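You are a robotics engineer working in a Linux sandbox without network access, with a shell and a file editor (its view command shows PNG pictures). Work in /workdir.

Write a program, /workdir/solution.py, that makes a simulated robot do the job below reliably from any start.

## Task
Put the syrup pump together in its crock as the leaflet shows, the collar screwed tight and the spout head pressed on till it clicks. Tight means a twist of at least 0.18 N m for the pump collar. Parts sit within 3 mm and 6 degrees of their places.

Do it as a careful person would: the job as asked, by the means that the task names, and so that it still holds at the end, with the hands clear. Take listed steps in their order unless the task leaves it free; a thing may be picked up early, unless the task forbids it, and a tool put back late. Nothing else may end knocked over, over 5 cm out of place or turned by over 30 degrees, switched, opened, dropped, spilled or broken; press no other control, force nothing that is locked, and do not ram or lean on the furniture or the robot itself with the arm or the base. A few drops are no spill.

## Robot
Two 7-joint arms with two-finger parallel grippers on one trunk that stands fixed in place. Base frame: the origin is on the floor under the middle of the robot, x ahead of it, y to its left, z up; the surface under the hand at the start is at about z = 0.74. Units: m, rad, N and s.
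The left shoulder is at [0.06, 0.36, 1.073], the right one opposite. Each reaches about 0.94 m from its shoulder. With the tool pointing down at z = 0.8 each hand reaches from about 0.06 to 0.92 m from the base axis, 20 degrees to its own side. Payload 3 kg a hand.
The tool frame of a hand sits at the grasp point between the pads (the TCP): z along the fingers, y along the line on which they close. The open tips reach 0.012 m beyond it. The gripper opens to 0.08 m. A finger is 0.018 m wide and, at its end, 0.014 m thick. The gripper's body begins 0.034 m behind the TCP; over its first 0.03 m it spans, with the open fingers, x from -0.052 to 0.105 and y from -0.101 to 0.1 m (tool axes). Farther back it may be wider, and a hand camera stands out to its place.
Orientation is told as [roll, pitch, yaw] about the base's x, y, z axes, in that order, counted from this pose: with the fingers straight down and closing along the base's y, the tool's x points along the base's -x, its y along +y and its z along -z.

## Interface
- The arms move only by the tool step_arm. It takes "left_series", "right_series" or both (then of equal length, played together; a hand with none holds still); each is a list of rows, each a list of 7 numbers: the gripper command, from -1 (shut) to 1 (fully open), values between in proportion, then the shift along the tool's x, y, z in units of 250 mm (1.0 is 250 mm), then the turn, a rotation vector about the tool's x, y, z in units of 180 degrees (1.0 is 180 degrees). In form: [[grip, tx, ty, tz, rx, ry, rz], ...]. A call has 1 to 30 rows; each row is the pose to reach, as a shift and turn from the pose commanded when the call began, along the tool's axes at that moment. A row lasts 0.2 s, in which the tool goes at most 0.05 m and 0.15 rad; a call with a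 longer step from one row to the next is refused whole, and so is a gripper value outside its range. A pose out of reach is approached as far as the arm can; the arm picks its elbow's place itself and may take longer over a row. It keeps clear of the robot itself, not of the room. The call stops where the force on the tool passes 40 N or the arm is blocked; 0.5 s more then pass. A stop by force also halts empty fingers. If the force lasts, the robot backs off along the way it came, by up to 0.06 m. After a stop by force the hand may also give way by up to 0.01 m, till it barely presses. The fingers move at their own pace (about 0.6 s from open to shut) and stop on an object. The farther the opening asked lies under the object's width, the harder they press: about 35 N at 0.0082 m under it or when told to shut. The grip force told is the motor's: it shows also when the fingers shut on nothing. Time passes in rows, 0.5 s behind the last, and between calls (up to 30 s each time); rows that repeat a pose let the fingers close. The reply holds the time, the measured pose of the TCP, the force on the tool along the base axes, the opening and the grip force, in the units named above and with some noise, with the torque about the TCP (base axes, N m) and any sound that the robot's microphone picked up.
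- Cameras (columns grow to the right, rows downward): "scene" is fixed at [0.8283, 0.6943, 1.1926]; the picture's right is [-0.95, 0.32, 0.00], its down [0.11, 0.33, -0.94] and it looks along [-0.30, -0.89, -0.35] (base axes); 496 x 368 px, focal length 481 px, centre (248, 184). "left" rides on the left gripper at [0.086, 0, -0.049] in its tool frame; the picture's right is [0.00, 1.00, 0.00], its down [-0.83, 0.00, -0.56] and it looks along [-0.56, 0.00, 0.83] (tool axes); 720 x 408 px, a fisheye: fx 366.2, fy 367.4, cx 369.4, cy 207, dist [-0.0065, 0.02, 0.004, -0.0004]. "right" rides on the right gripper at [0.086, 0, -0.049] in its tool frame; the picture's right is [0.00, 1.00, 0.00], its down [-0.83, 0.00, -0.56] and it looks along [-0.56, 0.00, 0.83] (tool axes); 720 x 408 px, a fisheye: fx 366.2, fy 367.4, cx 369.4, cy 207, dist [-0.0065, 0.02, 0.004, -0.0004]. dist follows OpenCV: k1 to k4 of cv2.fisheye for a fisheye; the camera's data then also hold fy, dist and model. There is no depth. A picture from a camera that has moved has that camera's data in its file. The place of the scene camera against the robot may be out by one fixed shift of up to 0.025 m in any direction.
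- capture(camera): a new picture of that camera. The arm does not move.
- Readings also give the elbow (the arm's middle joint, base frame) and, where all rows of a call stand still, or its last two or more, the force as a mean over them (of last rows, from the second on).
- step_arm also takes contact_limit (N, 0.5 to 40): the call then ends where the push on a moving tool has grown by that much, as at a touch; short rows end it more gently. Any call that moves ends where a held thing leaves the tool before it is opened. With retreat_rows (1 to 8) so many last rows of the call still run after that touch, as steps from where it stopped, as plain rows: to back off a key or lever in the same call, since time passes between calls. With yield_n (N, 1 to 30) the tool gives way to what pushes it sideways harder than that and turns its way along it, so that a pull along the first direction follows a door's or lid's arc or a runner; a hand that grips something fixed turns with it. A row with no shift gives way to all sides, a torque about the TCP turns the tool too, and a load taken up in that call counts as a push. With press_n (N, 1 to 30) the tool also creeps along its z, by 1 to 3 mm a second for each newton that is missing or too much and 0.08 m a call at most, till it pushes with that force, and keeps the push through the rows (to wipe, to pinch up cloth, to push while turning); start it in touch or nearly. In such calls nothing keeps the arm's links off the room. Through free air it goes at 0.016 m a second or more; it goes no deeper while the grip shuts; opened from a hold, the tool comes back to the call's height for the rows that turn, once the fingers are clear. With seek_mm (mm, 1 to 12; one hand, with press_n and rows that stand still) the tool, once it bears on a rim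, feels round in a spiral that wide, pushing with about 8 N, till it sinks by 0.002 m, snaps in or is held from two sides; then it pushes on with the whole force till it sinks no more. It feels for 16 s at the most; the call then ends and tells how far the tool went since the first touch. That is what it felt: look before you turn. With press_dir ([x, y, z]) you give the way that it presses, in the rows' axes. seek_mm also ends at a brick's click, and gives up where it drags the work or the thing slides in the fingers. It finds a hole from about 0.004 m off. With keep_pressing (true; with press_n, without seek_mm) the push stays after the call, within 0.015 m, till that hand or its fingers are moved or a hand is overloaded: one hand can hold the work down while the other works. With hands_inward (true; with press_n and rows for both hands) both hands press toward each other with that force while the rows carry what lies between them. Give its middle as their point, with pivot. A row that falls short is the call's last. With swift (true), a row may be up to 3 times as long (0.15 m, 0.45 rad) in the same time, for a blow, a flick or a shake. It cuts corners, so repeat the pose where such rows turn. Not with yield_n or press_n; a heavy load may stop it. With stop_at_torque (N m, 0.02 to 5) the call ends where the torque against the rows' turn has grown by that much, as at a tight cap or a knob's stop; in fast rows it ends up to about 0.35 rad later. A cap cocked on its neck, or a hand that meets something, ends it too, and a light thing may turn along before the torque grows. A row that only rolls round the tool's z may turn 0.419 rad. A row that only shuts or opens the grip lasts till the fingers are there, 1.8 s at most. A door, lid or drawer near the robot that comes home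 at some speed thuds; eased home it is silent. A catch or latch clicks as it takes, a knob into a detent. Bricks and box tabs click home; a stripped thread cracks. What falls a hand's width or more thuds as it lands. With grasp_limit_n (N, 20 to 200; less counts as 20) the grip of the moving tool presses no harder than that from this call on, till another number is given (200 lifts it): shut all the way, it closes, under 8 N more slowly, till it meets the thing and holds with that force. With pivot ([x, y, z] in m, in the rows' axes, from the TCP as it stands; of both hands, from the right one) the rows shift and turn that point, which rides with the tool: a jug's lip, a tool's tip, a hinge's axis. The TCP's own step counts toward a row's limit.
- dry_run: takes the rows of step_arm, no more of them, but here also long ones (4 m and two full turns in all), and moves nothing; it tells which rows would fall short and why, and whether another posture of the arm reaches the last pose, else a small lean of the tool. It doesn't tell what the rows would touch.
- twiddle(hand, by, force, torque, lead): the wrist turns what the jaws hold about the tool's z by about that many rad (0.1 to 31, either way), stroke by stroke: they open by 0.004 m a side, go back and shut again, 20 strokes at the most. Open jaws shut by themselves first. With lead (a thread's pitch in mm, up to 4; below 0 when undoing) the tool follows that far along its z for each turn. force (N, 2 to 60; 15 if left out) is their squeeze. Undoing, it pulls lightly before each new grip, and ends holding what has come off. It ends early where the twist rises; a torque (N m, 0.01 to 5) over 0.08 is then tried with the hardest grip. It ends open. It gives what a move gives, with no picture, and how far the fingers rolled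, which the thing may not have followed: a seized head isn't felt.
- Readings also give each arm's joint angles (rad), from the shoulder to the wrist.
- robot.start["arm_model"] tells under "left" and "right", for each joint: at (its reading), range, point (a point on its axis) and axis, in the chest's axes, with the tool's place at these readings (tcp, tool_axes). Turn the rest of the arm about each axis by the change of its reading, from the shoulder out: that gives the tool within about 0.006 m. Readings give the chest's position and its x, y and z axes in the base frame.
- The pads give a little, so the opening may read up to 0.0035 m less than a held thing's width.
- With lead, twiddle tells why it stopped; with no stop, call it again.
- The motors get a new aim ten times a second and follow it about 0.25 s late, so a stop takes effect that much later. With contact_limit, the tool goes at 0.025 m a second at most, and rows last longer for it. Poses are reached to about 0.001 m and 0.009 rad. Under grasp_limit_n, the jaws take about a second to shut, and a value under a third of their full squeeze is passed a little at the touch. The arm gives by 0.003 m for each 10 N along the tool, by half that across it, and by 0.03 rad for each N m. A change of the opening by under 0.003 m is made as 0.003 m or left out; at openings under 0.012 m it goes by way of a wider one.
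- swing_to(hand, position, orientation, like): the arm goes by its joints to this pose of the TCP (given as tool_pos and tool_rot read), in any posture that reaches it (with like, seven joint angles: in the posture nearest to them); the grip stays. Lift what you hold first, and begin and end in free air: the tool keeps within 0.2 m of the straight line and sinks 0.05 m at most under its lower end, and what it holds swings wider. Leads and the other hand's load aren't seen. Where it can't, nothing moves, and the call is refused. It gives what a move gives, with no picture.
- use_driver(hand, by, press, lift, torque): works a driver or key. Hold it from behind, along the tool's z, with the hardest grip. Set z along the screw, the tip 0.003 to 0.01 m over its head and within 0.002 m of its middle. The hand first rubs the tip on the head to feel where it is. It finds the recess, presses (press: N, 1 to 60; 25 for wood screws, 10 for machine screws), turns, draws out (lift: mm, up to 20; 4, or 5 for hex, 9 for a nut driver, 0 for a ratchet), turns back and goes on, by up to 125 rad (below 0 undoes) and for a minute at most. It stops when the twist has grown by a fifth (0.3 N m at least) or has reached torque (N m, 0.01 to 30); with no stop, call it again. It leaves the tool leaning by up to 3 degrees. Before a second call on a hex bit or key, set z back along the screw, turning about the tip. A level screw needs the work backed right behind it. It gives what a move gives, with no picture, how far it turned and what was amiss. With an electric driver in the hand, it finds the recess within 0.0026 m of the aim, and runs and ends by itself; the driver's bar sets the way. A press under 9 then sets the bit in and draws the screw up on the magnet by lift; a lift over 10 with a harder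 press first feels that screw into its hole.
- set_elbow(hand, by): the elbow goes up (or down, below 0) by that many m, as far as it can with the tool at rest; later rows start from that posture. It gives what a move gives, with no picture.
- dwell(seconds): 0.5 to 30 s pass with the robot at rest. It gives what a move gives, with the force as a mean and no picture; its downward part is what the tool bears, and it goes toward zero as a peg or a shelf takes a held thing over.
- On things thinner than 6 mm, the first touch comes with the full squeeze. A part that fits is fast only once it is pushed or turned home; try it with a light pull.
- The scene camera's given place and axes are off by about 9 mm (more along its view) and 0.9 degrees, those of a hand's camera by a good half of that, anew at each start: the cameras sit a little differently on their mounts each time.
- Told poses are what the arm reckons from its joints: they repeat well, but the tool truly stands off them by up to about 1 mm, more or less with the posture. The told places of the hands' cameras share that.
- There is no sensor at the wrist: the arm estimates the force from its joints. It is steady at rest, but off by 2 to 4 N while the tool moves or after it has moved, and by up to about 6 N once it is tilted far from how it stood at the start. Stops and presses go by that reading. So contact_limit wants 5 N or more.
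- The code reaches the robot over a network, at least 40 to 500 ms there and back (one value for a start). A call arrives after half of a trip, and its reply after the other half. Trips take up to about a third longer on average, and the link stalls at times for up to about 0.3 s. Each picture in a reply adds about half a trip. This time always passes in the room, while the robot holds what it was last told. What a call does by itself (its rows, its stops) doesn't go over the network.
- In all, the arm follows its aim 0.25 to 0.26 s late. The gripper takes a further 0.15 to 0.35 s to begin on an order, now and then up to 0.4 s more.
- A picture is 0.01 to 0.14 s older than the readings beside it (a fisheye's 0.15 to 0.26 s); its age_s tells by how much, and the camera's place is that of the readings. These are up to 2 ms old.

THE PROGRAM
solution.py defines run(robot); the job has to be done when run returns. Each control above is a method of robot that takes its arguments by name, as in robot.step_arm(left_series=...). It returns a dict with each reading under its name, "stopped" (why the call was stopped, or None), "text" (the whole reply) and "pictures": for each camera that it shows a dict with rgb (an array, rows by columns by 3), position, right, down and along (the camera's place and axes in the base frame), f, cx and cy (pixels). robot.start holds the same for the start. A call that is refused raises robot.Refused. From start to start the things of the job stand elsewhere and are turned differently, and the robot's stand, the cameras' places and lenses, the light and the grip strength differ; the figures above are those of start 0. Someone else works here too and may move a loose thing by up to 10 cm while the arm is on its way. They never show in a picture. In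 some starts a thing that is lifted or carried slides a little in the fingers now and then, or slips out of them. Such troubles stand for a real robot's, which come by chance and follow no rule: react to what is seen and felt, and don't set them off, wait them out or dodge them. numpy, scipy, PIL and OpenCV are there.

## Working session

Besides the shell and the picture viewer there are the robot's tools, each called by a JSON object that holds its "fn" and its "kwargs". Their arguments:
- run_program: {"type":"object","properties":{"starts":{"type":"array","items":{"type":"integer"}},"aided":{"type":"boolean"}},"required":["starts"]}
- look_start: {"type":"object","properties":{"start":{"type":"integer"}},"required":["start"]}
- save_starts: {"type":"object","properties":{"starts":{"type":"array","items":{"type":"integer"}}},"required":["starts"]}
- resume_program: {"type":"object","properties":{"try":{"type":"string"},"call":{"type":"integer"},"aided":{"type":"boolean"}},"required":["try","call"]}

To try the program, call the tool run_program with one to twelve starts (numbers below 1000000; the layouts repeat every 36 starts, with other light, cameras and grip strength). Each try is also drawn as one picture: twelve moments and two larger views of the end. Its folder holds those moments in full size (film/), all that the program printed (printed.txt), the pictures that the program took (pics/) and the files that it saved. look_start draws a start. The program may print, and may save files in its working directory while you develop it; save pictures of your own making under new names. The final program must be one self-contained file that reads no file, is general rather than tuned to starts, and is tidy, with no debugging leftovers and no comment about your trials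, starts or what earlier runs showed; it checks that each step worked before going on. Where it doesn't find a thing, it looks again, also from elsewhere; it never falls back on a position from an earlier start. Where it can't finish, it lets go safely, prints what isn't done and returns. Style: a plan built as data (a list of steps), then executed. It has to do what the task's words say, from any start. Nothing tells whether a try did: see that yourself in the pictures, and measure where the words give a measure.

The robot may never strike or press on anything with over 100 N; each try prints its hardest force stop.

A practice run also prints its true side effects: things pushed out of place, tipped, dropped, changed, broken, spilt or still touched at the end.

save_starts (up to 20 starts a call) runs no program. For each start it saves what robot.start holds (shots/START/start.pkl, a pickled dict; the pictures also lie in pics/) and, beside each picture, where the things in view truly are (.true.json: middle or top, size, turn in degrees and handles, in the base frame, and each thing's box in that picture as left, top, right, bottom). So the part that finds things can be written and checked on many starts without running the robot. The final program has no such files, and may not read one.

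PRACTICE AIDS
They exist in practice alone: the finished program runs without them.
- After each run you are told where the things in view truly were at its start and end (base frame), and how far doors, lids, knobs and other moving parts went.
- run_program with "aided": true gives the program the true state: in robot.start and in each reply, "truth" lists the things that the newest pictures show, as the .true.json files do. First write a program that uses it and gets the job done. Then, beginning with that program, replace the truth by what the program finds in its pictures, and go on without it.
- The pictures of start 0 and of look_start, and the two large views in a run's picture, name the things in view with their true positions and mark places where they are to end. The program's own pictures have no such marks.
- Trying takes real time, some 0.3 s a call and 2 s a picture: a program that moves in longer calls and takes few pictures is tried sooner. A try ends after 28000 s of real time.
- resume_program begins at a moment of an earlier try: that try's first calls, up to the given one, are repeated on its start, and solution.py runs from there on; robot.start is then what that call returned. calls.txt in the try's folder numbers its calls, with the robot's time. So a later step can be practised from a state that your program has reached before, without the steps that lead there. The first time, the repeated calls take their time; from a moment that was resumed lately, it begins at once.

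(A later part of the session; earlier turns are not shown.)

```bash
cd /workdir && cat src/20_space.py src/30_view.py src/50_parts.py
```

```text
# ---------------------------------------------------------------- room for the hand

# The hand without its fingers, as boxes in the tool frame: (x0, x1, y0, y1, z0, z1).
HAND_BOXES = [
    (-0.020, 0.020, -0.090, 0.090, -0.112, -0.034),  # body
    (-0.016, 0.016, -0.103, 0.103, -0.112, -0.038),  # its ends
    (-0.052, -0.020, -0.014, 0.014, -0.090, -0.041),  # box on its back
    (0.074, 0.099, -0.014, 0.014, -0.084, -0.049),  # camera
    (0.050, 0.110, -0.014, 0.014, -0.092, -0.064),  # its rear and its stalk
    (0.020, 0.050, -0.007, 0.007, -0.102, -0.079),
    (-0.046, 0.046, -0.046, 0.046, -0.280, -0.100),  # wrist
    (-0.028, 0.028, 0.030, 0.096, -0.155, -0.110),  # wrist's handle
]
LENS = np.array([0.086, 0.0, -0.049])
ARM_RADIUS = 0.068


def hand_boxes(opening):
    half = opening / 2
    fingers = [(-0.009, 0.009, half, half + 0.015, -0.008, 0.012), (-0.011, 0.011, half + 0.004, half + 0.027, -0.034, -0.008)]
    fingers += [(x0, x1, -y1, -y0, z0, z1) for x0, x1, y0, y1, z0, z1 in fingers]
    return np.array(HAND_BOXES + fingers).reshape(-1, 3, 2)


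def headroom(frames, boxes):
    """How far the lowest of these boxes of the hand is over the table."""
    return frames[..., 2, 3] + (boxes * frames[..., None, 2, :3, None]).min(-1).sum(-1).min(-1) - TABLE_Z


def hand_gaps(frame, opening, points):
    """Each point's distance from the hand; below zero inside it."""
    boxes, local = hand_boxes(opening), carry(inv(frame), points)
    result = np.ones(len(points))
    near = (np.abs(local[:, :2]) < 0.14).all(1) & (local[:, 2] < 0.04)
    outside = np.maximum(boxes[:, :, 0] - local[near, None], local[near, None] - boxes[:, :, 1])
    result[near] = (norm(np.maximum(outside, 0), axis=2) + np.minimum(outside.max(2), 0)).min(1)
    return result


def gaps(frame, joints, opening, points):
    """Each point's distance from hand and forearm."""
    wrist, limb = joints[5], joints[3] - joints[5]
    along = np.clip((points - wrist) @ limb / (limb @ limb), 0, 1)
    return np.minimum(hand_gaps(frame, opening, points), norm(points - wrist - along[:, None] * limb, axis=1) - ARM_RADIUS)


def columns(points):
    """The points, thinned, with the room under them filled: the hand comes from above."""
    filled = np.vstack([points - depth * UP for depth in np.arange(0, 0.3, 0.03)])
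    filled = filled[filled[:, 2] > TABLE_Z + 0.002]
    return filled[np.unique((filled / [0.004, 0.004, 0.008]).astype(int), axis=0, return_index=True)[1]]


def crowding(frame, joints, opening, solid, clutter, margin=0.0):
    """Zero with room to spare, about 2 where the hand grazes something, and more where it would hit it.

    Solid points are exact; clutter has some stray points, so it counts by their number.
    """
    least = min(gaps(frame, joints, opening, solid).min(initial=1), headroom(frame, hand_boxes(opening)[:len(HAND_BOXES)]))
    near = np.maximum(gaps(frame, joints, opening, clutter) - margin, -0.002)
    return 2.5 * np.exp((margin - least) / 0.003) + 0.3 * np.exp(-near / 0.003).sum()
# ---------------------------------------------------------------- pictures


def sample(image, pixels):
    """The image's values at pixels of any array shape; zero outside it."""
    flat = pixels.reshape(-1, 2).astype(np.float32)
    padded = np.pad(flat, ((0, -len(flat) % 256 or 256), (0, 0))).reshape(-1, 256, 2)
    values = cv2.remap(image, padded, None, cv2.INTER_LINEAR)
    return values.reshape(-1, *image.shape[2:])[:len(flat)].reshape(pixels.shape[:-1] + image.shape[2:])


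def slopes_of(image):
    return np.array([cv2.Sobel(image, cv2.CV_32F, k, 1 - k, scale=1 / 8) for k in (1, 0)])


def doubled(normals):
    """The cosine and sine of twice each normal's angle, which are the same for either side of an edge."""
    return np.stack([normals[..., 0] ** 2 - normals[..., 1] ** 2, 2 * normals[..., 0] * normals[..., 1]], -1)


def edges_of(image, faint):
    """At each pixel of a colour image the edge's strength (0 to 1) times its doubled normal."""
    slopes = np.moveaxis(slopes_of(image), 0, -1)
    return doubled(slopes).sum(2) / ((slopes ** 2).sum((2, 3)) + faint ** 2)[..., None]


class View:
    """A picture of a hand's fisheye camera."""

    def __init__(self, picture, arm):
        self.arm = arm
        self.hand = arm.frame
        self.told = frame_with(picture["position"], [picture[axis] for axis in ("right", "down", "along")])
        self.focal = np.array([picture["f"], picture["fy"]])
        self.middle = np.array([picture["cx"], picture["cy"]])
        self.bend = [*picture["dist"][::-1], 1.0]
        self.rgb = picture["rgb"]
        self.open = np.zeros(self.rgb.shape[:2], np.uint8)
        self.open[4:-4, 4:-4] = 1
        for box in hand_boxes(arm.opening)[len(HAND_BOXES):]:
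            corners = np.stack(np.meshgrid(*[np.linspace(low - 0.001, high + 0.001, 3) for low, high in box]), -1)
            self.cover(carry(self.hand, corners.reshape(-1, 3)))

    @property
    def frame(self):
        return self.told @ self.arm.mount

    def lens(self, points):
        """Pixels of points given in the camera's frame."""
        across = np.hypot(points[..., 0], points[..., 1]) + 1e-12
        angle = np.arctan2(across, points[..., 2])
        return points[..., :2] * (angle * np.polyval(self.bend, angle ** 2) / across)[..., None] * self.focal + self.middle

    def project(self, points):
        return self.lens(carry(inv(self.frame), points))

    def cover(self, points):
        """Marks the hull of these points as hidden."""
        cv2.fillConvexPoly(self.open, cv2.convexHull(self.project(points).round().astype(np.int32)), 0)

    def without(self, bodies):
        """The same view with these bodies hidden."""
        rest = copy(self)
        rest.open = self.open.copy()
        for body in bodies:
            rest.cover(body.surface())
        rest.open = cv2.erode(rest.open, None, iterations=2)
        return rest

    def shows(self, pixels):
        return sample(self.open, pixels) > 0

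    @cached_property
    def smooth(self):
        return cv2.GaussianBlur(self.rgb.astype(np.float32), (0, 0), 0.7)

    @cached_property
    def grain(self):
        """The colour gradient, per pixel, that noise alone makes."""
        return float(np.percentile(norm(np.gradient(self.smooth, axis=1), axis=2), 50)) + 0.3

    @cached_property
    def edges(self):
        return edges_of(self.smooth, 4 * self.grain) * self.open[..., None]

    @cached_property
    def colours(self):
        """Hue, saturation and value, with the table as white."""
        pale = self.smooth[::4, ::4].reshape(-1, 3)
        pale = pale[pale.min(1) >= min(0.7, np.percentile(pale.min(1) / (pale.max(1) + 1), 80)) * pale.max(1)]
        pale = pale[pale[:, 1] >= np.median(pale[:, 1])] + 1
        white = np.median(pale / pale[:, 1:2], axis=0) * np.median(pale[:, 1])
        return cv2.cvtColor(self.smooth / white, cv2.COLOR_RGB2HSV)


class Patch:
    """A square of the table, cut into cells."""

    def __init__(self, middle, half, cell):
        self.cell, self.count = cell, 6 * int(np.ceil(half / cell / 3))
        fine = (np.arange(self.count) - (self.count - 1) / 2) * cell
        self.points, self.coarse = (
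            np.stack([*np.meshgrid(middle[0] + steps, middle[1] + steps), np.full((len(steps),) * 2, TABLE_Z)], -1)
            for steps in (fine, fine.reshape(-1, 6).mean(1)))

    def seen_in(self, view, image, height):
        """The image as it falls on the cells at this height over the table, and which cells the view shows."""
        pixels = cv2.resize(view.project(self.coarse + height * UP).astype(np.float32), (self.count,) * 2)
        return cv2.remap(image, pixels, None, cv2.INTER_LINEAR), cv2.remap(view.open, pixels, None, cv2.INTER_NEAREST)
# ---------------------------------------------------------------- the things of the job


def tinted(hue, spread, least, most=1.5):
    """Rates each pixel from 0 to 1: how near it is to this hue, with a saturation from least to most."""
    def rate(view):
        hues, saturations, _ = cv2.split(view.colours)
        off = np.abs((hues - hue + 180) % 360 - 180)
        return ramp(off, 2 * spread, spread) * ramp(saturations, 0.6 * least, least) * ramp(saturations, most + 0.1, most)
    return rate


def dark(most):
    """Rates each pixel from 0 to 1: how near it is to a grey no lighter than most."""
    def rate(view):
        _, saturations, values = cv2.split(view.colours)
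        return ramp(values, most + 0.15, most) * ramp(saturations * values, 0.09, 0.05)
    return rate


def glittering(view):
    """Rates each pixel from 0 to 1: how grey the picture is around it, and how busy in all directions."""
    _, saturations, values = cv2.split(view.colours)
    along_x, along_y = slopes_of(np.log(values + 0.1))
    xx, yy, xy, tint, light = (cv2.GaussianBlur(image, (0, 0), 2) for image in (
        along_x ** 2, along_y ** 2, along_x * along_y, saturations * values, values))
    busy = np.sqrt(np.maximum((xx + yy) / 2 - np.hypot((xx - yy) / 2, xy), 0))
    return ramp(busy, 0.012, 0.04) * ramp(tint, 0.12, 0.07) * ramp(light, 0.25, 0.4)


@lru_cache(32)
def rated(view, colour):
    return colour(view) * view.open


@dataclass(frozen=True)
class Kind:
    name: str
    lathes: tuple
    colour: object  # rates the pixels of a view
    spot: tuple  # the level discs or rings where that colour shows: inner radius, outer radius, heights
    falls: tuple = ()  # how else it may come to rest: its turn about its axis and its tilt, in degrees
    stands: tuple = (0.0,)  # how far over the table it may stand
    vague: float = 0.008  # how far off the first guess at its place may be
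    plain: bool = False  # its outside is as grey as shadows are, and only its mouth has the colour


POST = 0.016  # the height at which the seal waits on its post
CROCK = Kind("crock", (Lathe((0, 0), (51, 0), (56, 6), (56, 102), (52, 110), (23.4, 120), (23.4, 138), (21.25, 138),
                             (21.25, 135), (17, 135), (17, 113), (0, 113), creases=(4, 7, 9)),),
             tinted(42, 7, 0.18, 0.45), (0.028, 0.052, 0.112), vague=0.03)
SEAL = Kind("neck seal", (Lathe((16.2, 0), (20.4, 0), (20.4, 5.7), (16.2, 5.7), (16.2, 0), creases=(2, 3)),),
            tinted(4, 6, 0.4), (0.0165, 0.0205, 0.004), ((0, 25), (0, 55), (0, 90)), (0.0, POST))
BARREL = Kind("barrel", (Lathe((0, 0), (5.5, 0), (5.5, 13), (15, 17), (16, 22), (16, 108), (22.5, 108), (22.5, 111), (21.5, 112),
                               (14.5, 112), (13.3, 110.7), (13.3, 40), (0, 40), creases=(8, 10)),),
              dark(0.25), (0, 0.012, 0.111), ((0, 85.7),), vague=0.016, plain=True)
BALL = Kind("ball", (Sphere(8),), tinted(223, 10, 0.4), (0, 0.007, 0.008))
SPRING = Kind("spring", (Lathe((0, 0), (11.7, 1), (11.7, 49), (0, 50)),), glittering, (0, 0.010, 0.012, 0.027, 0.042), ((0, 90),))
PLUNGER = Kind("plunger", (Lathe((0, 0), (12.5, 0), (12.5, 14), (5.9, 14), (5.9, 66.5), (4, 67), (4, 78), (3, 79), (0, 79), creases=(2,)),),
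               tinted(44, 6, 0.6), (0, 0.006, 0.015, 0.04, 0.065), ((0, 97.5),))
COLLAR = Kind("collar", (Lathe((24, 0), (27.5, 0), (27.5, 23.6), (6.5, 23.6), (6.5, 20), (24, 20), (24, 0), creases=(2, 3)),),
              dark(0.5), (0.008, 0.027, 0.02), ((0, 90), (0, 180)))
RING = Kind("portion ring", (Lathe((7, 0), (13, 0), (13, 14.7), (7, 14.7), (7, 0), creases=(2, 3)),),
            tinted(127, 10, 0.3), (0.007, 0.013, 0.012), ((0, 90),))
SPOUT = Kind("spout head", (Lathe((0, 1), (4.4, 1), (4.4, 0), (16, 0), (16, 26), (18, 26.5), (14.8, 31), (0, 31), creases=(2, 6)),
                            Lathe((0, 17), (4, 18), (4, 62), (0, 65), seat=frame_of((0, 0, 0.019), (0, np.pi / 2, 0))),
                            Lathe((0, 0), (3.6, 2), (3.6, 14), (0, 17), seat=frame_of((0.063, 0, 0.019), (0, 2.45, 0)))),
             tinted(19, 6, 0.28), (0, 0.017, 0.025), ((77, 85.7), (-77, 85.7), (0, 180)))
```

```bash
cd /workdir && cat src/40_shape.py
```

```text
# ---------------------------------------------------------------- shapes and their outlines


def circle(count):
    angles = np.linspace(0, 2 * np.pi, count, endpoint=False)
    return np.column_stack([np.cos(angles), np.sin(angles), 0 * angles])


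class Lathe:
    """A round solid. Its profile lists (radius, height) in mm, from the bottom up the outside and down the inside.

    Only the corners listed in creases show as lines on the solid; the others show where they bound it.
    """

    def __init__(self, *profile, creases=(), seat=np.eye(4)):
        self.profile = np.array(profile, float) / 1000
        self.creases, self.seat = creases, seat

    @cached_property
    def surface(self):
        rings = []
        for start, end in zip(self.profile, self.profile[1:]):
            for radius, height in np.linspace(start, end, int(norm(end - start) / 0.005) + 2):
                rings.append(radius * circle(int(2 * np.pi * radius / 0.005) + 4) + height * UP)
        return np.vstack(rings)

    def hides(self, points, eye):
        """Whether the solid lies between the points and the eye, all in its own frame."""
        rays = unit(eye - points)
        slope = np.where(np.abs(rays[:, 2:]) < 1e-4, 1e-4, rays[:, 2:])
        (radius, height), (widen, rise) = self.profile[:-1].T, np.diff(self.profile, axis=0).T
        start, pace = (height - points[:, 2:]) / slope, rise / slope
        first = points[:, None, :2] + start[..., None] * rays[:, None, :2]
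        drift = pace[..., None] * rays[:, None, :2]
        a = (drift ** 2).sum(2) - widen ** 2 + 1e-15
        b = (first * drift).sum(2) - radius * widen
        c = (first ** 2).sum(2) - radius ** 2
        root = np.sqrt(np.maximum(b * b - a * c, 0))
        shares = np.stack([-b - root, -b + root]) / a
        return ((root > 0) & (shares >= 0) & (shares <= 1) & (start + shares * pace > 0.0007)).any((0, 2))

    def outline(self, eye, spacing):
        """Points and tangents of the rims, and of the lines where the sides turn away from the eye."""
        points, tangents = [], []
        sides = np.diff(self.profile, axis=0)
        for k, (radius, height) in enumerate(self.profile[:-1]):
            if radius > 0:
                outward = circle(int(np.clip(2 * np.pi * radius / spacing, 16, 120)))
                facing = [rise * (outward @ eye - radius) > widen * (eye[2] - height) for widen, rise in sides[[k - 1, k]]]
                outward = outward[(facing[0] != facing[1]) | (k in self.creases)]
                points.append(radius * outward + height * UP)
                tangents.append(np.cross(UP, outward))
        for (r0, z0), (r1, z1) in zip(self.profile, self.profile[1:]):
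            cosine = (r0 + (r1 - r0) * (eye[2] - z0) / (z1 - z0)) / (np.hypot(*eye[:2]) + 1e-9) if z1 > z0 else 2
            if abs(cosine) < 1:
                count = int(np.clip(round(np.hypot(r1 - r0, z1 - z0) / spacing), 1, 30))
                shares = (np.arange(count)[:, None] + 0.5) / count
                for angle in np.arctan2(eye[1], eye[0]) + np.array([-1, 1]) * np.arccos(cosine):
                    low, high = (np.array([r * np.cos(angle), r * np.sin(angle), z]) for r, z in ((r0, z0), (r1, z1)))
                    points.append(low + shares * (high - low))
                    tangents.append(np.tile(unit(high - low), (count, 1)))
        return np.vstack(points or [np.zeros((0, 3))]), np.vstack(tangents or [np.zeros((0, 3))])


class Sphere(Lathe):
    def __init__(self, radius):
        super().__init__(*[(radius * np.sin(angle), radius - radius * np.cos(angle)) for angle in np.linspace(0, np.pi, 9)])
        self.radius = radius / 1000

    def outline(self, eye, spacing):
        toward = unit(eye - self.radius * UP)
        outward = Rotation.align_vectors(toward, UP)[0].apply(circle(24))
        return self.radius * (UP + outward), np.cross(toward, outward)


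@dataclass
class Body:
    """A thing made of lathes, and its frame, whose origin is the middle of its foot."""
    lathes: tuple
    frame: np.ndarray

    @property
    def foot(self):
        return self.frame[:3, 3]

    @property
    def top(self):
        return carry(self.frame, self.lathes[0].profile[:, 1].max() * UP)

    @property
    def middle(self):
        return (self.foot + self.top) / 2

    @property
    def tilt(self):
        return np.arccos(np.clip(self.frame[2, 2], -1, 1))

    def at(self, frame):
        return Body(self.lathes, frame)

    def moved(self, shift=(0, 0, 0), turn=(0, 0, 0)):
        """The body, turned about its middle and shifted, both in base axes."""
        return self.at(frame_of(self.middle + shift, turn) @ frame_of(-self.middle) @ self.frame)

    def joined(self, other):
        """This body with the other one fixed to it."""
        added = [copy(lathe) for lathe in other.lathes]
        for lathe in added:
            lathe.seat = inv(self.frame) @ other.frame @ lathe.seat
        return Body((*self.lathes, *added), self.frame)

    def surface(self):
        return np.vstack([carry(self.frame @ lathe.seat, lathe.surface) for lathe in self.lathes])

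    def hides(self, points, eye):
        hidden = np.zeros(len(points), bool)
        for lathe in self.lathes:
            inward = inv(self.frame @ lathe.seat)
            hidden |= lathe.hides(carry(inward, points), carry(inward, eye))
        return hidden

    def contour(self, eye, spacing):
        """Points and tangents of the outline for this eye, hidden or not, in the body's frame."""
        points, tangents = [], []
        for lathe in self.lathes:
            own = lathe.outline(carry(inv(self.frame @ lathe.seat), eye), spacing)
            points.append(carry(lathe.seat, own[0]))
            tangents.append(own[1] @ lathe.seat[:3, :3].T)
        return np.vstack(points), np.vstack(tangents)

    def outline(self, view, others=()):
        """The visible outline: points in the body's frame, their pixels, and the normals there in the picture."""
        eye = view.frame[:3, 3]
        points, tangents = self.contour(eye, 3 * norm(eye - self.foot) / view.focal[0])
        placed = carry(self.frame, points)
        pixels = view.project(placed)
        along = unit(view.project(carry(self.frame, points + 1e-4 * tangents)) - pixels)
        seen = view.shows(pixels)
        for body in (self, *others):
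            seen[seen] = ~body.hides(placed[seen], eye)
        return points[seen], pixels[seen], along[seen, ::-1] * [1, -1]


def edge_match(view, pixels, normals, blur=0.0):
    """How well the picture has edges (0 to 1) at these pixels across these normals."""
    edges = cv2.GaussianBlur(view.edges, (0, 0), blur) if blur else view.edges
    return (sample(edges, pixels) * doubled(normals)).sum(-1)


def nearest_edges(view, pixels, normals, reach):
    """How far along each normal the best edge within reach lies, in pixels, and how clear it is (0 to 1)."""
    steps = np.arange(-reach - 1, reach + 1.1, 0.5)
    sideways = normals[:, None, None, ::-1] * [-1, 1] * np.array([-1, 0, 1])[:, None]
    colours = sample(view.smooth, pixels[:, None, None] + steps[:, None, None] * normals[:, None, None] + sideways).mean(2)
    slope = norm(colours[:, 2:] - colours[:, :-2], axis=2)
    before, here, after = slope[:, :-2], slope[:, 1:-1], slope[:, 2:]
    clear = here ** 2 / (here ** 2 + (4 * view.grain) ** 2) * ((here >= before) & (here > after))
    best = (clear * np.sqrt(here) / (1 + 2 * (steps[2:-2] / reach) ** 2)).argmax(1)
    pick = np.arange(len(pixels)), best
    bend = np.minimum(before[pick] - 2 * here[pick] + after[pick], -1e-6)
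    return steps[2:-2][best] + np.clip(0.25 * (before[pick] - after[pick]) / bend, -0.5, 0.5), clear[pick]


def fit_edges(views, arrange, spread, reaches, others=()):
    """Finds the numbers for which the outline lies on the pictures' edges.

    arrange(numbers) returns the body and may also set a camera's mount; spread tells how far from zero each number
    is likely to be. Returns the body and the share of its outline that has an edge.
    """
    numbers, share = np.zeros(len(spread)), 0.0
    for reach in reaches:
        body = arrange(numbers * spread)
        marks, weights = [], []
        for view in views:
            points, pixels, normals = body.outline(view, others)
            offsets, clear = nearest_edges(view, pixels, normals, reach)
            marks.append((view, points, pixels + offsets[:, None] * normals, normals))
            weights.append(clear)
        weights = np.concatenate(weights)
        if len(weights) < 8:
            return body, 0.0

        def misses(trial):
            frame = arrange(trial * spread).frame
            return np.concatenate([((view.project(carry(frame, points)) - found) * normals).sum(1) for view, points, found, normals in marks])

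        miss = misses(numbers)
        slopes = np.column_stack([(misses(numbers + 1e-3 * one) - miss) * 1e3 for one in np.eye(len(spread))])
        change = np.zeros(len(spread))
        for scale in np.geomspace(reach, max(reach / 5, 0.4), 6):
            trust = weights / (1 + ((miss + slopes @ change) / scale) ** 2) ** 2
            change = -np.linalg.solve(slopes.T * trust @ slopes + np.eye(len(spread)), slopes.T * trust @ miss + numbers)
        numbers = numbers + change
        share = float(np.mean(weights * (np.abs(miss + slopes @ change) < 1.0)))
    return arrange(numbers * spread), share


def slide_to_edges(views, body, ways, within, others=()):
    """Tries shifts of the body along these ways, up to within m, and returns it at the one that suits the edges best."""
    pixel = min(norm(view.frame[:3, 3] - body.foot) / view.focal[0] for view in views)
    step = max(pixel, within / 16)
    steps = np.arange(-within, within + step / 2, step)
    shifts = np.stack(np.meshgrid(*[steps] * len(ways)), -1).reshape(-1, len(ways))
    total = np.zeros(len(shifts))
    for view in views:
        points, pixels, normals = body.outline(view, others)
        placed = carry(body.frame, points)
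        moves = np.stack([(view.project(placed + 1e-3 * way) - pixels) * 1e3 for way in ways])
        total += edge_match(view, pixels + np.tensordot(shifts, moves, 1), normals, 0.5 * step / pixel).sum(1)
    return body.moved(shifts[total.argmax()] @ ways)
```

```bash
cd /workdir && cat src/55_find.py src/57_room.py; cat dev/hook.py; cat dev/r1.py dev/r2.py dev/b.sh dev/lg.sh
```

```text
# ---------------------------------------------------------------- finding things

LEVEL = np.eye(3)[:2]
TOPPLED, UPSIDE_DOWN = 0.9, 2.4


def on_post(seal):
    return seal.tilt < 0.12 and abs(seal.foot[2] - TABLE_Z - POST) < 0.004


def grounded(body):
    """The body as it is turned, on the table at the origin."""
    return body.moved((*-body.middle[:2], TABLE_Z - body.surface()[:, 2].min()))


def fallen(kind, fall):
    return grounded(Body(kind.lathes, frame_of(turn=(0, np.radians(fall[1]), 0)) @ frame_of(turn=np.radians(fall[0]) * UP)))


def colour_map(views, kind, patch, heights):
    """For each cell, how much of the kind's colour the views see there at these heights."""
    total, count = np.zeros((2, patch.count, patch.count), np.float32)
    for view in views:
        for height in heights:
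            rates, shown = patch.seen_in(view, rated(view, kind.colour), height)
            total += rates * shown
            count += shown
    return total / np.maximum(count, len(heights) * min(len(views), 2))


def standing_spots(views, kind, stand, patch, count=6):
    """Bodies that stand at this height where the kind's colour shows in the kind's size."""
    inner, outer, *heights = kind.spot
    steps = np.arange(-int((outer + 0.016) / patch.cell), int((outer + 0.016) / patch.cell) + 1) * patch.cell
    radii = np.hypot(*np.meshgrid(steps, steps))
    inside = (radii >= inner) & (radii <= outer)
    outside = (radii > outer + 0.005) & (radii < outer + 0.016) | (radii < inner - 0.005)
    ratings = cv2.filter2D(colour_map(views, kind, patch, stand + np.array(heights)), -1, inside / inside.sum() - outside / outside.sum())
    peaks = (ratings == cv2.dilate(ratings, inside.astype(np.uint8) | (radii < inner + 0.006))) & (ratings > 0.15)
    return [Body(kind.lathes, frame_of(foot + stand * UP)) for foot in patch.points[peaks][np.argsort(-ratings[peaks])[:count]]]


def fallen_spots(views, kind, fall, patch, count=6):
    """Bodies that lie on the table in this way, where their outline from above and their colour suit the views."""
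    body = fallen(kind, fall)
    height = body.middle[2] - TABLE_Z
    edges, seen = np.zeros((patch.count, patch.count, 2), np.float32), 2.0
    for view in views:
        level, shown = patch.seen_in(view, view.smooth, height)
        shown = cv2.erode(shown, None)[..., None]
        edges, seen = edges + edges_of(level, 5 * view.grain) * shown, seen + shown
    layers = np.dstack([cv2.GaussianBlur(edges / seen, (0, 0), 1), colour_map(views, kind, patch, [height])]).astype(np.float32)
    points, tangents = body.contour(2 * UP, patch.cell)
    if kind.plain:  # a shiny tube is streaked all over along its axis
        points = np.vstack([points, body.lathes[0].surface])
        tangents = np.vstack([tangents, np.tile(UP, (len(points) - len(tangents), 1))])
    bare = ~body.hides(carry(body.frame, points), 2 * UP)

    def summed(layer, places, weights):
        kernel = np.zeros((81, 81), np.float32)
        np.add.at(kernel, tuple(np.round(places[:, 1::-1].T / patch.cell).astype(int) + 40), weights / len(places))
        return cv2.filter2D(layers[..., layer], -1, kernel)

    def rate(turned):
        normals = doubled(np.cross(UP, tangents[bare] @ turned.frame[:3, :3].T))
        outline = sum(summed(k, carry(turned.frame, points[bare]), normals[:, k]) for k in (0, 1))
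        return outline if kind.plain else outline * summed(2, turned.surface(), 1.0)

    bodies = [body.moved(turn=yaw * UP) for yaw in np.arange(48) * np.pi / 24]
    ratings = np.array([rate(turned) for turned in bodies])
    best = ratings.max(0)
    peaks = np.argwhere((best == cv2.dilate(best, np.ones((19, 19)))) & (best > 0.1 * best.max()))
    return [bodies[ratings[:, row, column].argmax()].moved(patch.points[row, column] * [1, 1, 0], yaw * UP)
            for row, column in peaks[np.argsort(-best[tuple(peaks.T)])[:count]] for yaw in (0, np.pi)]


def best_views(views, body, others, count=6):
    """The views that show most of the body's outline."""
    views = [view for view in views if view.shows(view.project(body.middle))]
    lengths = [len(body.outline(view, others)[0]) / norm(view.frame[:3, 3] - body.middle) for view in views]
    return [views[k] for k in np.argsort(lengths)[::-1][:count] if lengths[k] > 0]


def outline_match(views, body, others=()):
    """How well the pictures' edges follow the body's outline, from 0 to 1."""
    matches = np.concatenate([edge_match(view, *body.outline(view, others)[1:]) for view in views])
    return float(matches.sum() / max(len(matches), 12))


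def likeness(views, kind, body, others=()):
    """How well both the body's outline and the kind's colour suit the views, from 0 to 1."""
    pixels = np.array([view.project(body.surface()) for view in views])
    coloured = sum(sample(rated(view, kind.colour), at).sum() for view, at in zip(views, pixels))
    shown = sum(view.shows(at).sum() for view, at in zip(views, pixels))
    return outline_match(views, body, others) * (1 if kind.plain else ramp(coloured / max(shown, 1), 0, 0.4))


def turned_to_colour(views, body):
    """The spout head, turned about its axis so that its tube lies where the views see its colour."""
    tube = carry(SPOUT.lathes[1].seat, np.linspace(0.024, 0.06, 8)[:, None] * UP)
    frames = [body.frame @ frame_of(turn=angle * UP) for angle in np.arange(0, 2 * np.pi, 0.02)]
    points = np.array([carry(frame, tube) for frame in frames])
    ratings = sum(sample(rated(view, SPOUT.colour), view.project(points)).mean(1) for view in views)
    return body.at(frames[ndimage.gaussian_filter1d(ratings, 3, mode="wrap").argmax()])


def tipped_to_colour(views, seal):
    """The seal, shifted and tipped in any way, so that its wall lies where the views see its colour."""
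    seal = seal.at(frame_of(seal.middle - norm(seal.middle - seal.foot) * UP))
    cube = np.stack(np.meshgrid(*[np.linspace(-1, 1, 7)] * 3), -1).reshape(-1, 3)
    for within, most, blur in ((0.015, 1.5, 5), (0.005, 0.3, 2), (0.0017, 0.1, 1)):
        turns = [share * most * way @ seal.frame[:3, :3].T for share in np.linspace(0, 1, 7) for way in circle(int(24 * share) + 1)]
        walls = np.array([carry(seal.moved(turn=turn).frame, 0.0183 * circle(20) + 0.003 * UP) for turn in turns])
        points = within * cube[:, None, None] + walls
        ratings = sum(sample(cv2.GaussianBlur(rated(view, SEAL.colour), (0, 0), blur), view.project(points)).mean(-1) for view in views)
        shift, turn = np.unravel_index(ratings.argmax(), ratings.shape)
        seal = seal.moved(within * cube[shift], turns[turn])
    return seal.at(seal.frame @ frame_of(0.0057 * UP, (np.pi, 0, 0))) if seal.tilt > np.pi / 2 else seal


def fit_pose(views, kind, body, others=(), free=False):
    """The body, moved a little on its support so that it suits the views; if free, also lifted and tipped."""
    yaw = 0.05 if kind is SPOUT or body.tilt > 0.2 else 0.0
    spread = np.array([0.002, 0.002, 0.002 * free, 0.03 * free, 0.03 * free, yaw])
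    return fit_edges(views, lambda n: body.moved(n[:3], n[3:]), spread, (8, 5, 3, 2, 2) if free else (4, 2, 2), others)[0]


def fit_seal(views, seal, others):
    """The seal as it lies near this place, which may be aslant; on the table and on its post it lies level."""
    seal = fit_pose(views, SEAL, tipped_to_colour(views, seal), others, free=True)
    for stand in SEAL.stands:
        if seal.tilt < 0.1 and abs(seal.foot[2] - TABLE_Z - stand) < 0.002:
            return fit_pose(views, SEAL, seal.at(frame_of((*seal.foot[:2], TABLE_Z + stand))), others)
    return seal


def settle(views, kind, body, within, others=()):
    """The body, shifted on its support by up to within m so that it suits the views."""
    if kind is SPOUT and body.tilt < TOPPLED:
        body = turned_to_colour(views, body.at(slide_to_edges(views, Body(body.lathes[:1], body.frame), LEVEL, within, others).frame))
    else:
        body = slide_to_edges(views, body, LEVEL, within, others)
    return fit_pose(views, kind, body, others)


def search(views, kind, patch, others=(), or_fallen=False):
    """The places where the kind may stand, or also lie, best first, each as a rating from 0 to 1 and a body."""
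    bodies = [body for stand in kind.stands for body in standing_spots(views, kind, stand, patch)]
    bodies += [body for fall in kind.falls if or_fallen for body in fallen_spots(views, kind, fall, patch)]
    found = []
    for body in bodies:
        near = best_views(views, body, others)
        if near:
            body = settle(near, kind, body, kind.vague, others)
            found.append((likeness(near, kind, body, others) * min(len(near), 2) / 2, body))
    return sorted(found, key=lambda entry: -entry[0])


def label_bearing(views, crock):
    """The direction in which the crock's dark label faces, and how clearly it shows (0 to 1)."""
    outward = circle(720)
    points = crock.foot + 0.056 * outward + np.array([0.034, 0.038, 0.070, 0.074])[:, None, None] * UP
    total, weight = np.zeros((2, len(outward)))
    for view in views:
        pixels = view.project(points)
        facing = ramp((unit(view.frame[:3, 3] - points) * outward).sum(-1), 0.1, 0.3) * view.shows(pixels)
        values = sample(view.colours[..., 2], pixels)
        beside = sample(view.colours[..., 2], view.project(points[:1] + 0.056 * UP))
        total += (facing * (2 * ramp(values / (beside + 0.01), 0.75, 0.5) - 1)).sum(0)
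        weight += facing.sum(0)
    ratings = ndimage.uniform_filter1d(total / np.maximum(weight, 2), 201, mode="wrap")
    best = ndimage.gaussian_filter1d(ratings, 3, mode="wrap").argmax()
    return bearing(outward[best]), ratings[best]


def blue_patches(view, barrel):
    """How unevenly blue the barrel's bore is, in grey levels. The ball lies too deep to be lit, but it tints the wall."""
    mouth = barrel.top - 0.001 * UP + np.multiply.outer(np.arange(0.002, 0.012, 0.001), circle(40))
    red, _, blue = sample(cv2.GaussianBlur(view.smooth, (0, 0), 2), view.project(mouth)).reshape(-1, 3).T
    return np.std(blue - np.polyval(np.polyfit(red, blue, 1), red))
# ---------------------------------------------------------------- what else is on the table


def agreed_edges(views, patch):
    """The points over the patch at which the views see the same edge, and how well they agree (0 to 1)."""
    images = [np.log(view.smooth.mean(2) + 20) for view in views]
    points, scores = [], []
    for height in np.arange(0, 0.28, 0.004):
        total = np.zeros((2, patch.count, patch.count), np.float32)
        count = total[0] + 5
        for view, image in zip(views, images):
            level, shown = patch.seen_in(view, image, height)
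            shown = cv2.erode(shown, None)
            slope = slopes_of(level)
            total += slope * (shown / np.sqrt((slope ** 2).sum(0) + 0.015 ** 2))
            count += shown
        score = cv2.GaussianBlur((total ** 2).sum(0) / count ** 2, (0, 0), 0.8)
        if height == 0:
            score *= 1.15  # soft shadows suit any height; give them to the table
        points.append(patch.points[score > 0.17] + height * UP)
        scores.append(score[score > 0.17])
    return np.vstack(points), np.concatenate(scores)


def lumps_of(points):
    """For each point, the number of the lump that it belongs to, and that lump's size."""
    cells = ((points - points.min(0, initial=1)) / [0.012, 0.012, 0.02]).astype(int).T
    filled = np.zeros(cells.max(1, initial=0) + 1)
    filled[tuple(cells)] = 1
    lumps = ndimage.label(filled, np.ones((3, 3, 3)))[0][tuple(cells)]
    return lumps, np.bincount(lumps)[lumps]


def standing_points(views, patch):
    """Points on whatever stands on the patch: the best edge along each line of sight, in lumps that reach the table."""
    points, scores = agreed_edges(views, patch)
    wins, seen = np.zeros((2, len(points)))
    for view in views:
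        pixels = view.project(points)
        shown = view.shows(pixels)
        cells = tuple(pixels[shown].round().astype(int).T[::-1])
        best = np.zeros(view.open.shape, np.float32)
        np.maximum.at(best, cells, scores[shown])
        wins[shown] += scores[shown] >= 0.93 * cv2.dilate(best, None)[cells]
        seen += shown
    points = points[(wins >= np.maximum(0.55 * seen, 4)) & (points[:, 2] > TABLE_Z + 0.002)]
    lumps, sizes = lumps_of(points)
    return points[np.isin(lumps, lumps[points[:, 2] < TABLE_Z + 0.06]) & (sizes >= 25)]


def box(back, front, half, height):
    """Points on the rim of a box's top, and all over that top."""
    along, across = np.meshgrid(np.linspace(back, front, int((front - back) / 0.004)), np.linspace(-half, half, int(half / 0.002)))
    top = np.dstack([along, across, np.full_like(along, height)])
    return np.vstack([top[0, ::2], top[-1, ::2], top[::2, 0], top[::2, -1]]), top.reshape(-1, 3)


# The stands that the parts dry on, as boxes. The block's origin is under its high end, the rest's under the seal's post.
BLOCK = (box(-0.03, 0.03, 0.03, 0.05), box(0.03, 0.14, 0.03, 0.018))
REST = (box(-0.092, -0.032, 0.025, 0.015), box(-0.032, 0.028, 0.025, 0.005))


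def locate_stand(stand, points, origins):
    """The frame, at one of these origins, in which the stand's rims lie best on the points, and how well (0 to 1)."""
    cell = np.array([0.002, 0.002, 0.004])
    corner = np.append(origins.min(0)[:2] - 0.16, TABLE_Z) - cell / 2
    shape = np.append((np.ptp(origins, axis=0)[:2] + 0.32) // cell[:2], 16).astype(int)
    volume = np.histogramdd((points - corner) / cell, shape, [(0, count) for count in shape])[0]
    volume = np.tanh(3 * ndimage.gaussian_filter(volume, (1, 1, 0.5)))
    rims = np.vstack([rim for rim, _ in stand])

    def best(feet, yaws, order):
        ratings = np.array([ndimage.map_coordinates(volume, ((feet[:, None] + carry(frame_of(turn=yaw * UP), rims) - corner) / cell - 0.5).T,
                                                    order=order).mean(0) for yaw in yaws])
        turn, place = np.unravel_index(ratings.argmax(), ratings.shape)
        return feet[place], yaws[turn], ratings.max()

    foot, yaw, _ = best(origins, np.arange(0, 2 * np.pi, 0.06), 0)
    foot, yaw, rating = best(Patch(foot, 0.004, 0.0007).points.reshape(-1, 3), yaw + np.linspace(-0.08, 0.08, 17), 1)
    return frame_of(foot, yaw * UP), rating


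def stand_tops(points, middle, seal):
    """Points on the tops of the stands that show among the standing points."""
    origins = Patch(middle, 0.48, 0.004).points.reshape(-1, 3)
    level = points[np.abs(points[:, 2] - TABLE_Z - 0.05) < 0.003]
    candidates = [(BLOCK, origins[cKDTree(level[:, :2]).query(origins[:, :2], distance_upper_bound=0.022)[0] < 1])]
    if seal and on_post(seal):
        candidates.append((REST, np.array([[*seal.foot[:2], TABLE_Z]])))
    tops = [np.zeros((0, 3))]
    for stand, origins in candidates:
        frame, rating = locate_stand(stand, points, origins) if len(origins) else (None, 0)
        note("stand", len(stand[0][0]), rating)
        if rating > 0.18:
            tops += [carry(frame, top) for _, top in stand]
    return np.vstack(tops)


def clutter_among(points, known):
    """The points that belong to nothing known, without small lumps. What is tall may go on above what was seen."""
    points = points[cKDTree(known[:, :2]).query(points[:, :2])[0] > 0.018]
    points = points[lumps_of(points)[1] >= 120]
    tall = points[points[:, 2] > TABLE_Z + 0.16]
    return np.vstack([points, tall * [1, 1, 0] + (TABLE_Z + 0.28) * UP])
# ---- dev hook
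import pickle as _pk, time as _time
np.set_printoptions(precision=4, suppress=True, linewidth=200)
_KN = {'crock': 'syrup crock', 'neck seal': 'neck seal', 'barrel': 'pump barrel', 'ball': 'valve ball', 'spring': 'pump spring', 'plunger': 'pump plunger', 'portion ring': 'portion ring', 'collar': 'pump collar', 'spout head': 'spout head'}
_G = dict(link=None, n=0, T={}, views=[], notes=[], job=None, quiet=[])
def _fmt(x):
    if isinstance(x, (float, np.floating)): return f'{x:.4g}'
    if isinstance(x, np.ndarray): return str(np.round(x, 4 if np.abs(x).max() < 1.5 and x.size == 3 and abs(x[2]) > 0.7 and abs(x[0]) > 0.2 else 1).tolist())
    return str(x)
def note(*a, truth=None):
    L = _G['link']; s = f"[{_G['n']}|{L.readings['clock']:.0f}|v{len(_G['views'])-1}] " + ' '.join(map(_fmt, a))
    if truth and _KN[truth[0].name] in _G['T']:
        t = _G['T'][_KN[truth[0].name]]; s += f" || T {t['centre']} tilt {t['tilt']} yaw {t['yaw']} z {t['foot_top_z']}"
        if truth[1] is not None:
            b = truth[1]; h = t['size'][2] / 2; c = carry(b.frame, np.array([0.028 if truth[0] is SPOUT else 0, 0, h])); s += f" err {np.round((c - t['centre']) * 1e3, 1).tolist()}"
            if truth[0] in (SPOUT, CROCK): s += f" dyaw {np.degrees(wrap(bearing(b.frame[:3, 0]) - np.radians(t['yaw'] - 90))):.1f}"
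    _G['notes'].append(s); open('log.txt', 'a').write(s + '\n')
    if a[0] in ('TROUBLE',): print(s[:200])
_call = Link.call
def _logged(self, control, **kw):
    _G['link'] = self; _G['n'] += 1; r = _call(self, control, **kw)
    for t in r.get('truth') or []:
        o = _G['T'].get(t['name']); _G['T'][t['name']] = t
        if o and norm(np.subtract(o['centre'], t['centre'])) > 0.004 and max(o['foot_top_z'][0], t['foot_top_z'][0]) < 0.757: note('MOVED', t['name'], o['centre'], t['centre'], t['tilt'])
    hs = [h for h in ('left', 'right') if h + '_series' in kw or kw.get('hand') == h]
    if r.get('stopped') or r.get('heard'): note('  stop', control, str(r.get('stopped'))[:110], r.get('heard'), *[np.array(r[h + k], float) for h in hs for k in ('_tool_pos', '_wrist_force')], *[r[h + '_opening'] for h in hs])
    J = _G['job']; t = _G['T'].get(_KN[J.to_do[0].kind.name]) if J and J.to_do else None
    if hs: open('trace.txt', 'a').write(f"[{_G['n']}|{r['clock']:.1f}] {control} {len(kw.get(hs[0] + '_series', ''))} " + ' '.join(f'{k}={v}' for k, v in kw.items() if k in ('contact_limit', 'press_n', 'grasp_limit_n', 'stop_at_torque', 'seek_mm')) + f" {hs[0][0]} " + ' '.join(str(r[hs[0] + k]) for k in ('_tool_pos', '_tool_rot', '_wrist_force', '_opening', '_gripper_force')) + f" Mz {r[hs[0] + '_moment'][2]} {str(r.get('stopped') or '')[:60]} {r.get('heard') or ''}" + (f" T {t['centre']} {t['tilt']} {t['yaw']}" if t else '') + '\n')
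    if control == 'capture':
        h = kw['camera']; L = self.readings; p = dict(r['pictures'][h]); p['rgb'] = cv2.imencode('.png', p['rgb'])[1]
        _G['views'].append(dict(pic=p, hand=h, pose=np.r_[L[h + '_tool_pos'], L[h + '_tool_rot']], w=L[h + '_opening'], q=L[h + '_joint angles'], T={k: v for k, v in _G['T'].items()}, n=_G['n']))
    return r
Link.call = _logged
_init = Job.__init__
def _newinit(self, robot): _init(self, robot); _G['job'] = self
Job.__init__ = _newinit
_fit = Job.fit
_KINDS = {k.name: k for k in (CROCK, *(s.kind for s in PLAN))}
def _newfit(self, step, again):
    S = self.scene
    _pk.dump(dict(crock=S.crock.frame, fitted={k.name: f for k, f in S.fitted.items()}, loose={k.name: b.frame for k, b in S.loose.items()}, stands=S.stands, clutter=S.clutter, on_table=S.on_table, mounts=[a.mount for a in S.arms],
                  grips=[a.grip for a in S.arms], left=len(self.to_do), again=again, failed=self.failed, model=self.link.readings['arm_model'], T=_G['T']), open(f"state_{_G['n']}.pkl", 'wb'))
    note('STEP', step.kind.name, again)
    return _fit(self, step, again)
Job.fit = _newfit
def _restore(robot, path):
    D = _pk.load(open(path, 'rb')); robot.start['arm_model'] = D['model']; J = Job(robot); S = J.scene; _G['link'] = J.link; _G['T'] = D['T']
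    S.crock = S.crock.at(D['crock'])
    for n, f in D['fitted'].items():
        if n != 'crock': S.join(_KINDS[n], Body(_KINDS[n].lathes, D['crock'] @ f))
    S.loose = {_KINDS[n]: Body(_KINDS[n].lathes, f) for n, f in D['loose'].items()}; S.stands, S.clutter, S.on_table = D['stands'], D['clutter'], D['on_table']
    for a, m, g in zip(S.arms, D['mounts'], D['grips']): a.mount, a.grip = m, g
    J.to_do = J.to_do[-D['left']:]; J.failed = D['failed']
    return J, D['again']
_run = run
def run(robot):
    t0 = _time.process_time()
    try: _run(robot)
    finally:
        J = _G['job']
        _pk.dump(dict(views=_G['views'], mounts={a.side: a.mount for a in J.scene.arms}, notes=_G['notes']), open('views.pkl', 'wb'))
        print('cpu', round(_time.process_time() - t0), 'calls', _G['n'], 'views', len(_G['views']))
def run(robot):
    J, again = _restore(robot, '/workdir/runs/041_start11/state_115.pkl')
    J.to_do = J.to_do[:2]
    try:
        J.fit(J.to_do[0], False); J.to_do.pop(0); J.fit(J.to_do[0], False)
    except Trouble as e: note('TROUBLE', e)
    finally: _pk.dump(dict(views=_G['views'], mounts={a.side: a.mount for a in J.scene.arms}, notes=_G['notes']), open('views.pkl', 'wb'))
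PLAN[2:] = []
_survey = Scene.survey
Scene.survey = lambda self, kinds, views: _survey(self, kinds + [BALL, SPRING, PLUNGER, COLLAR, RING, SPOUT], views)
#!/bin/bash
cd /workdir; dev/mk.sh src/*.py dev/hook.py "$@"
#!/bin/bash
# lg.sh run from to [trace]
f=/workdir/runs/$1/${4:-log}.txt; awk -F'[][|]' -v a=$2 -v b=$3 '$2>=a && $2<=b' $f | sed 's/stopped in row/r/; s/ hand): the/)/; s/; the comm[a-z ]*//; s/, / /g; s/\.0\b//g' | cut -c1-230
```

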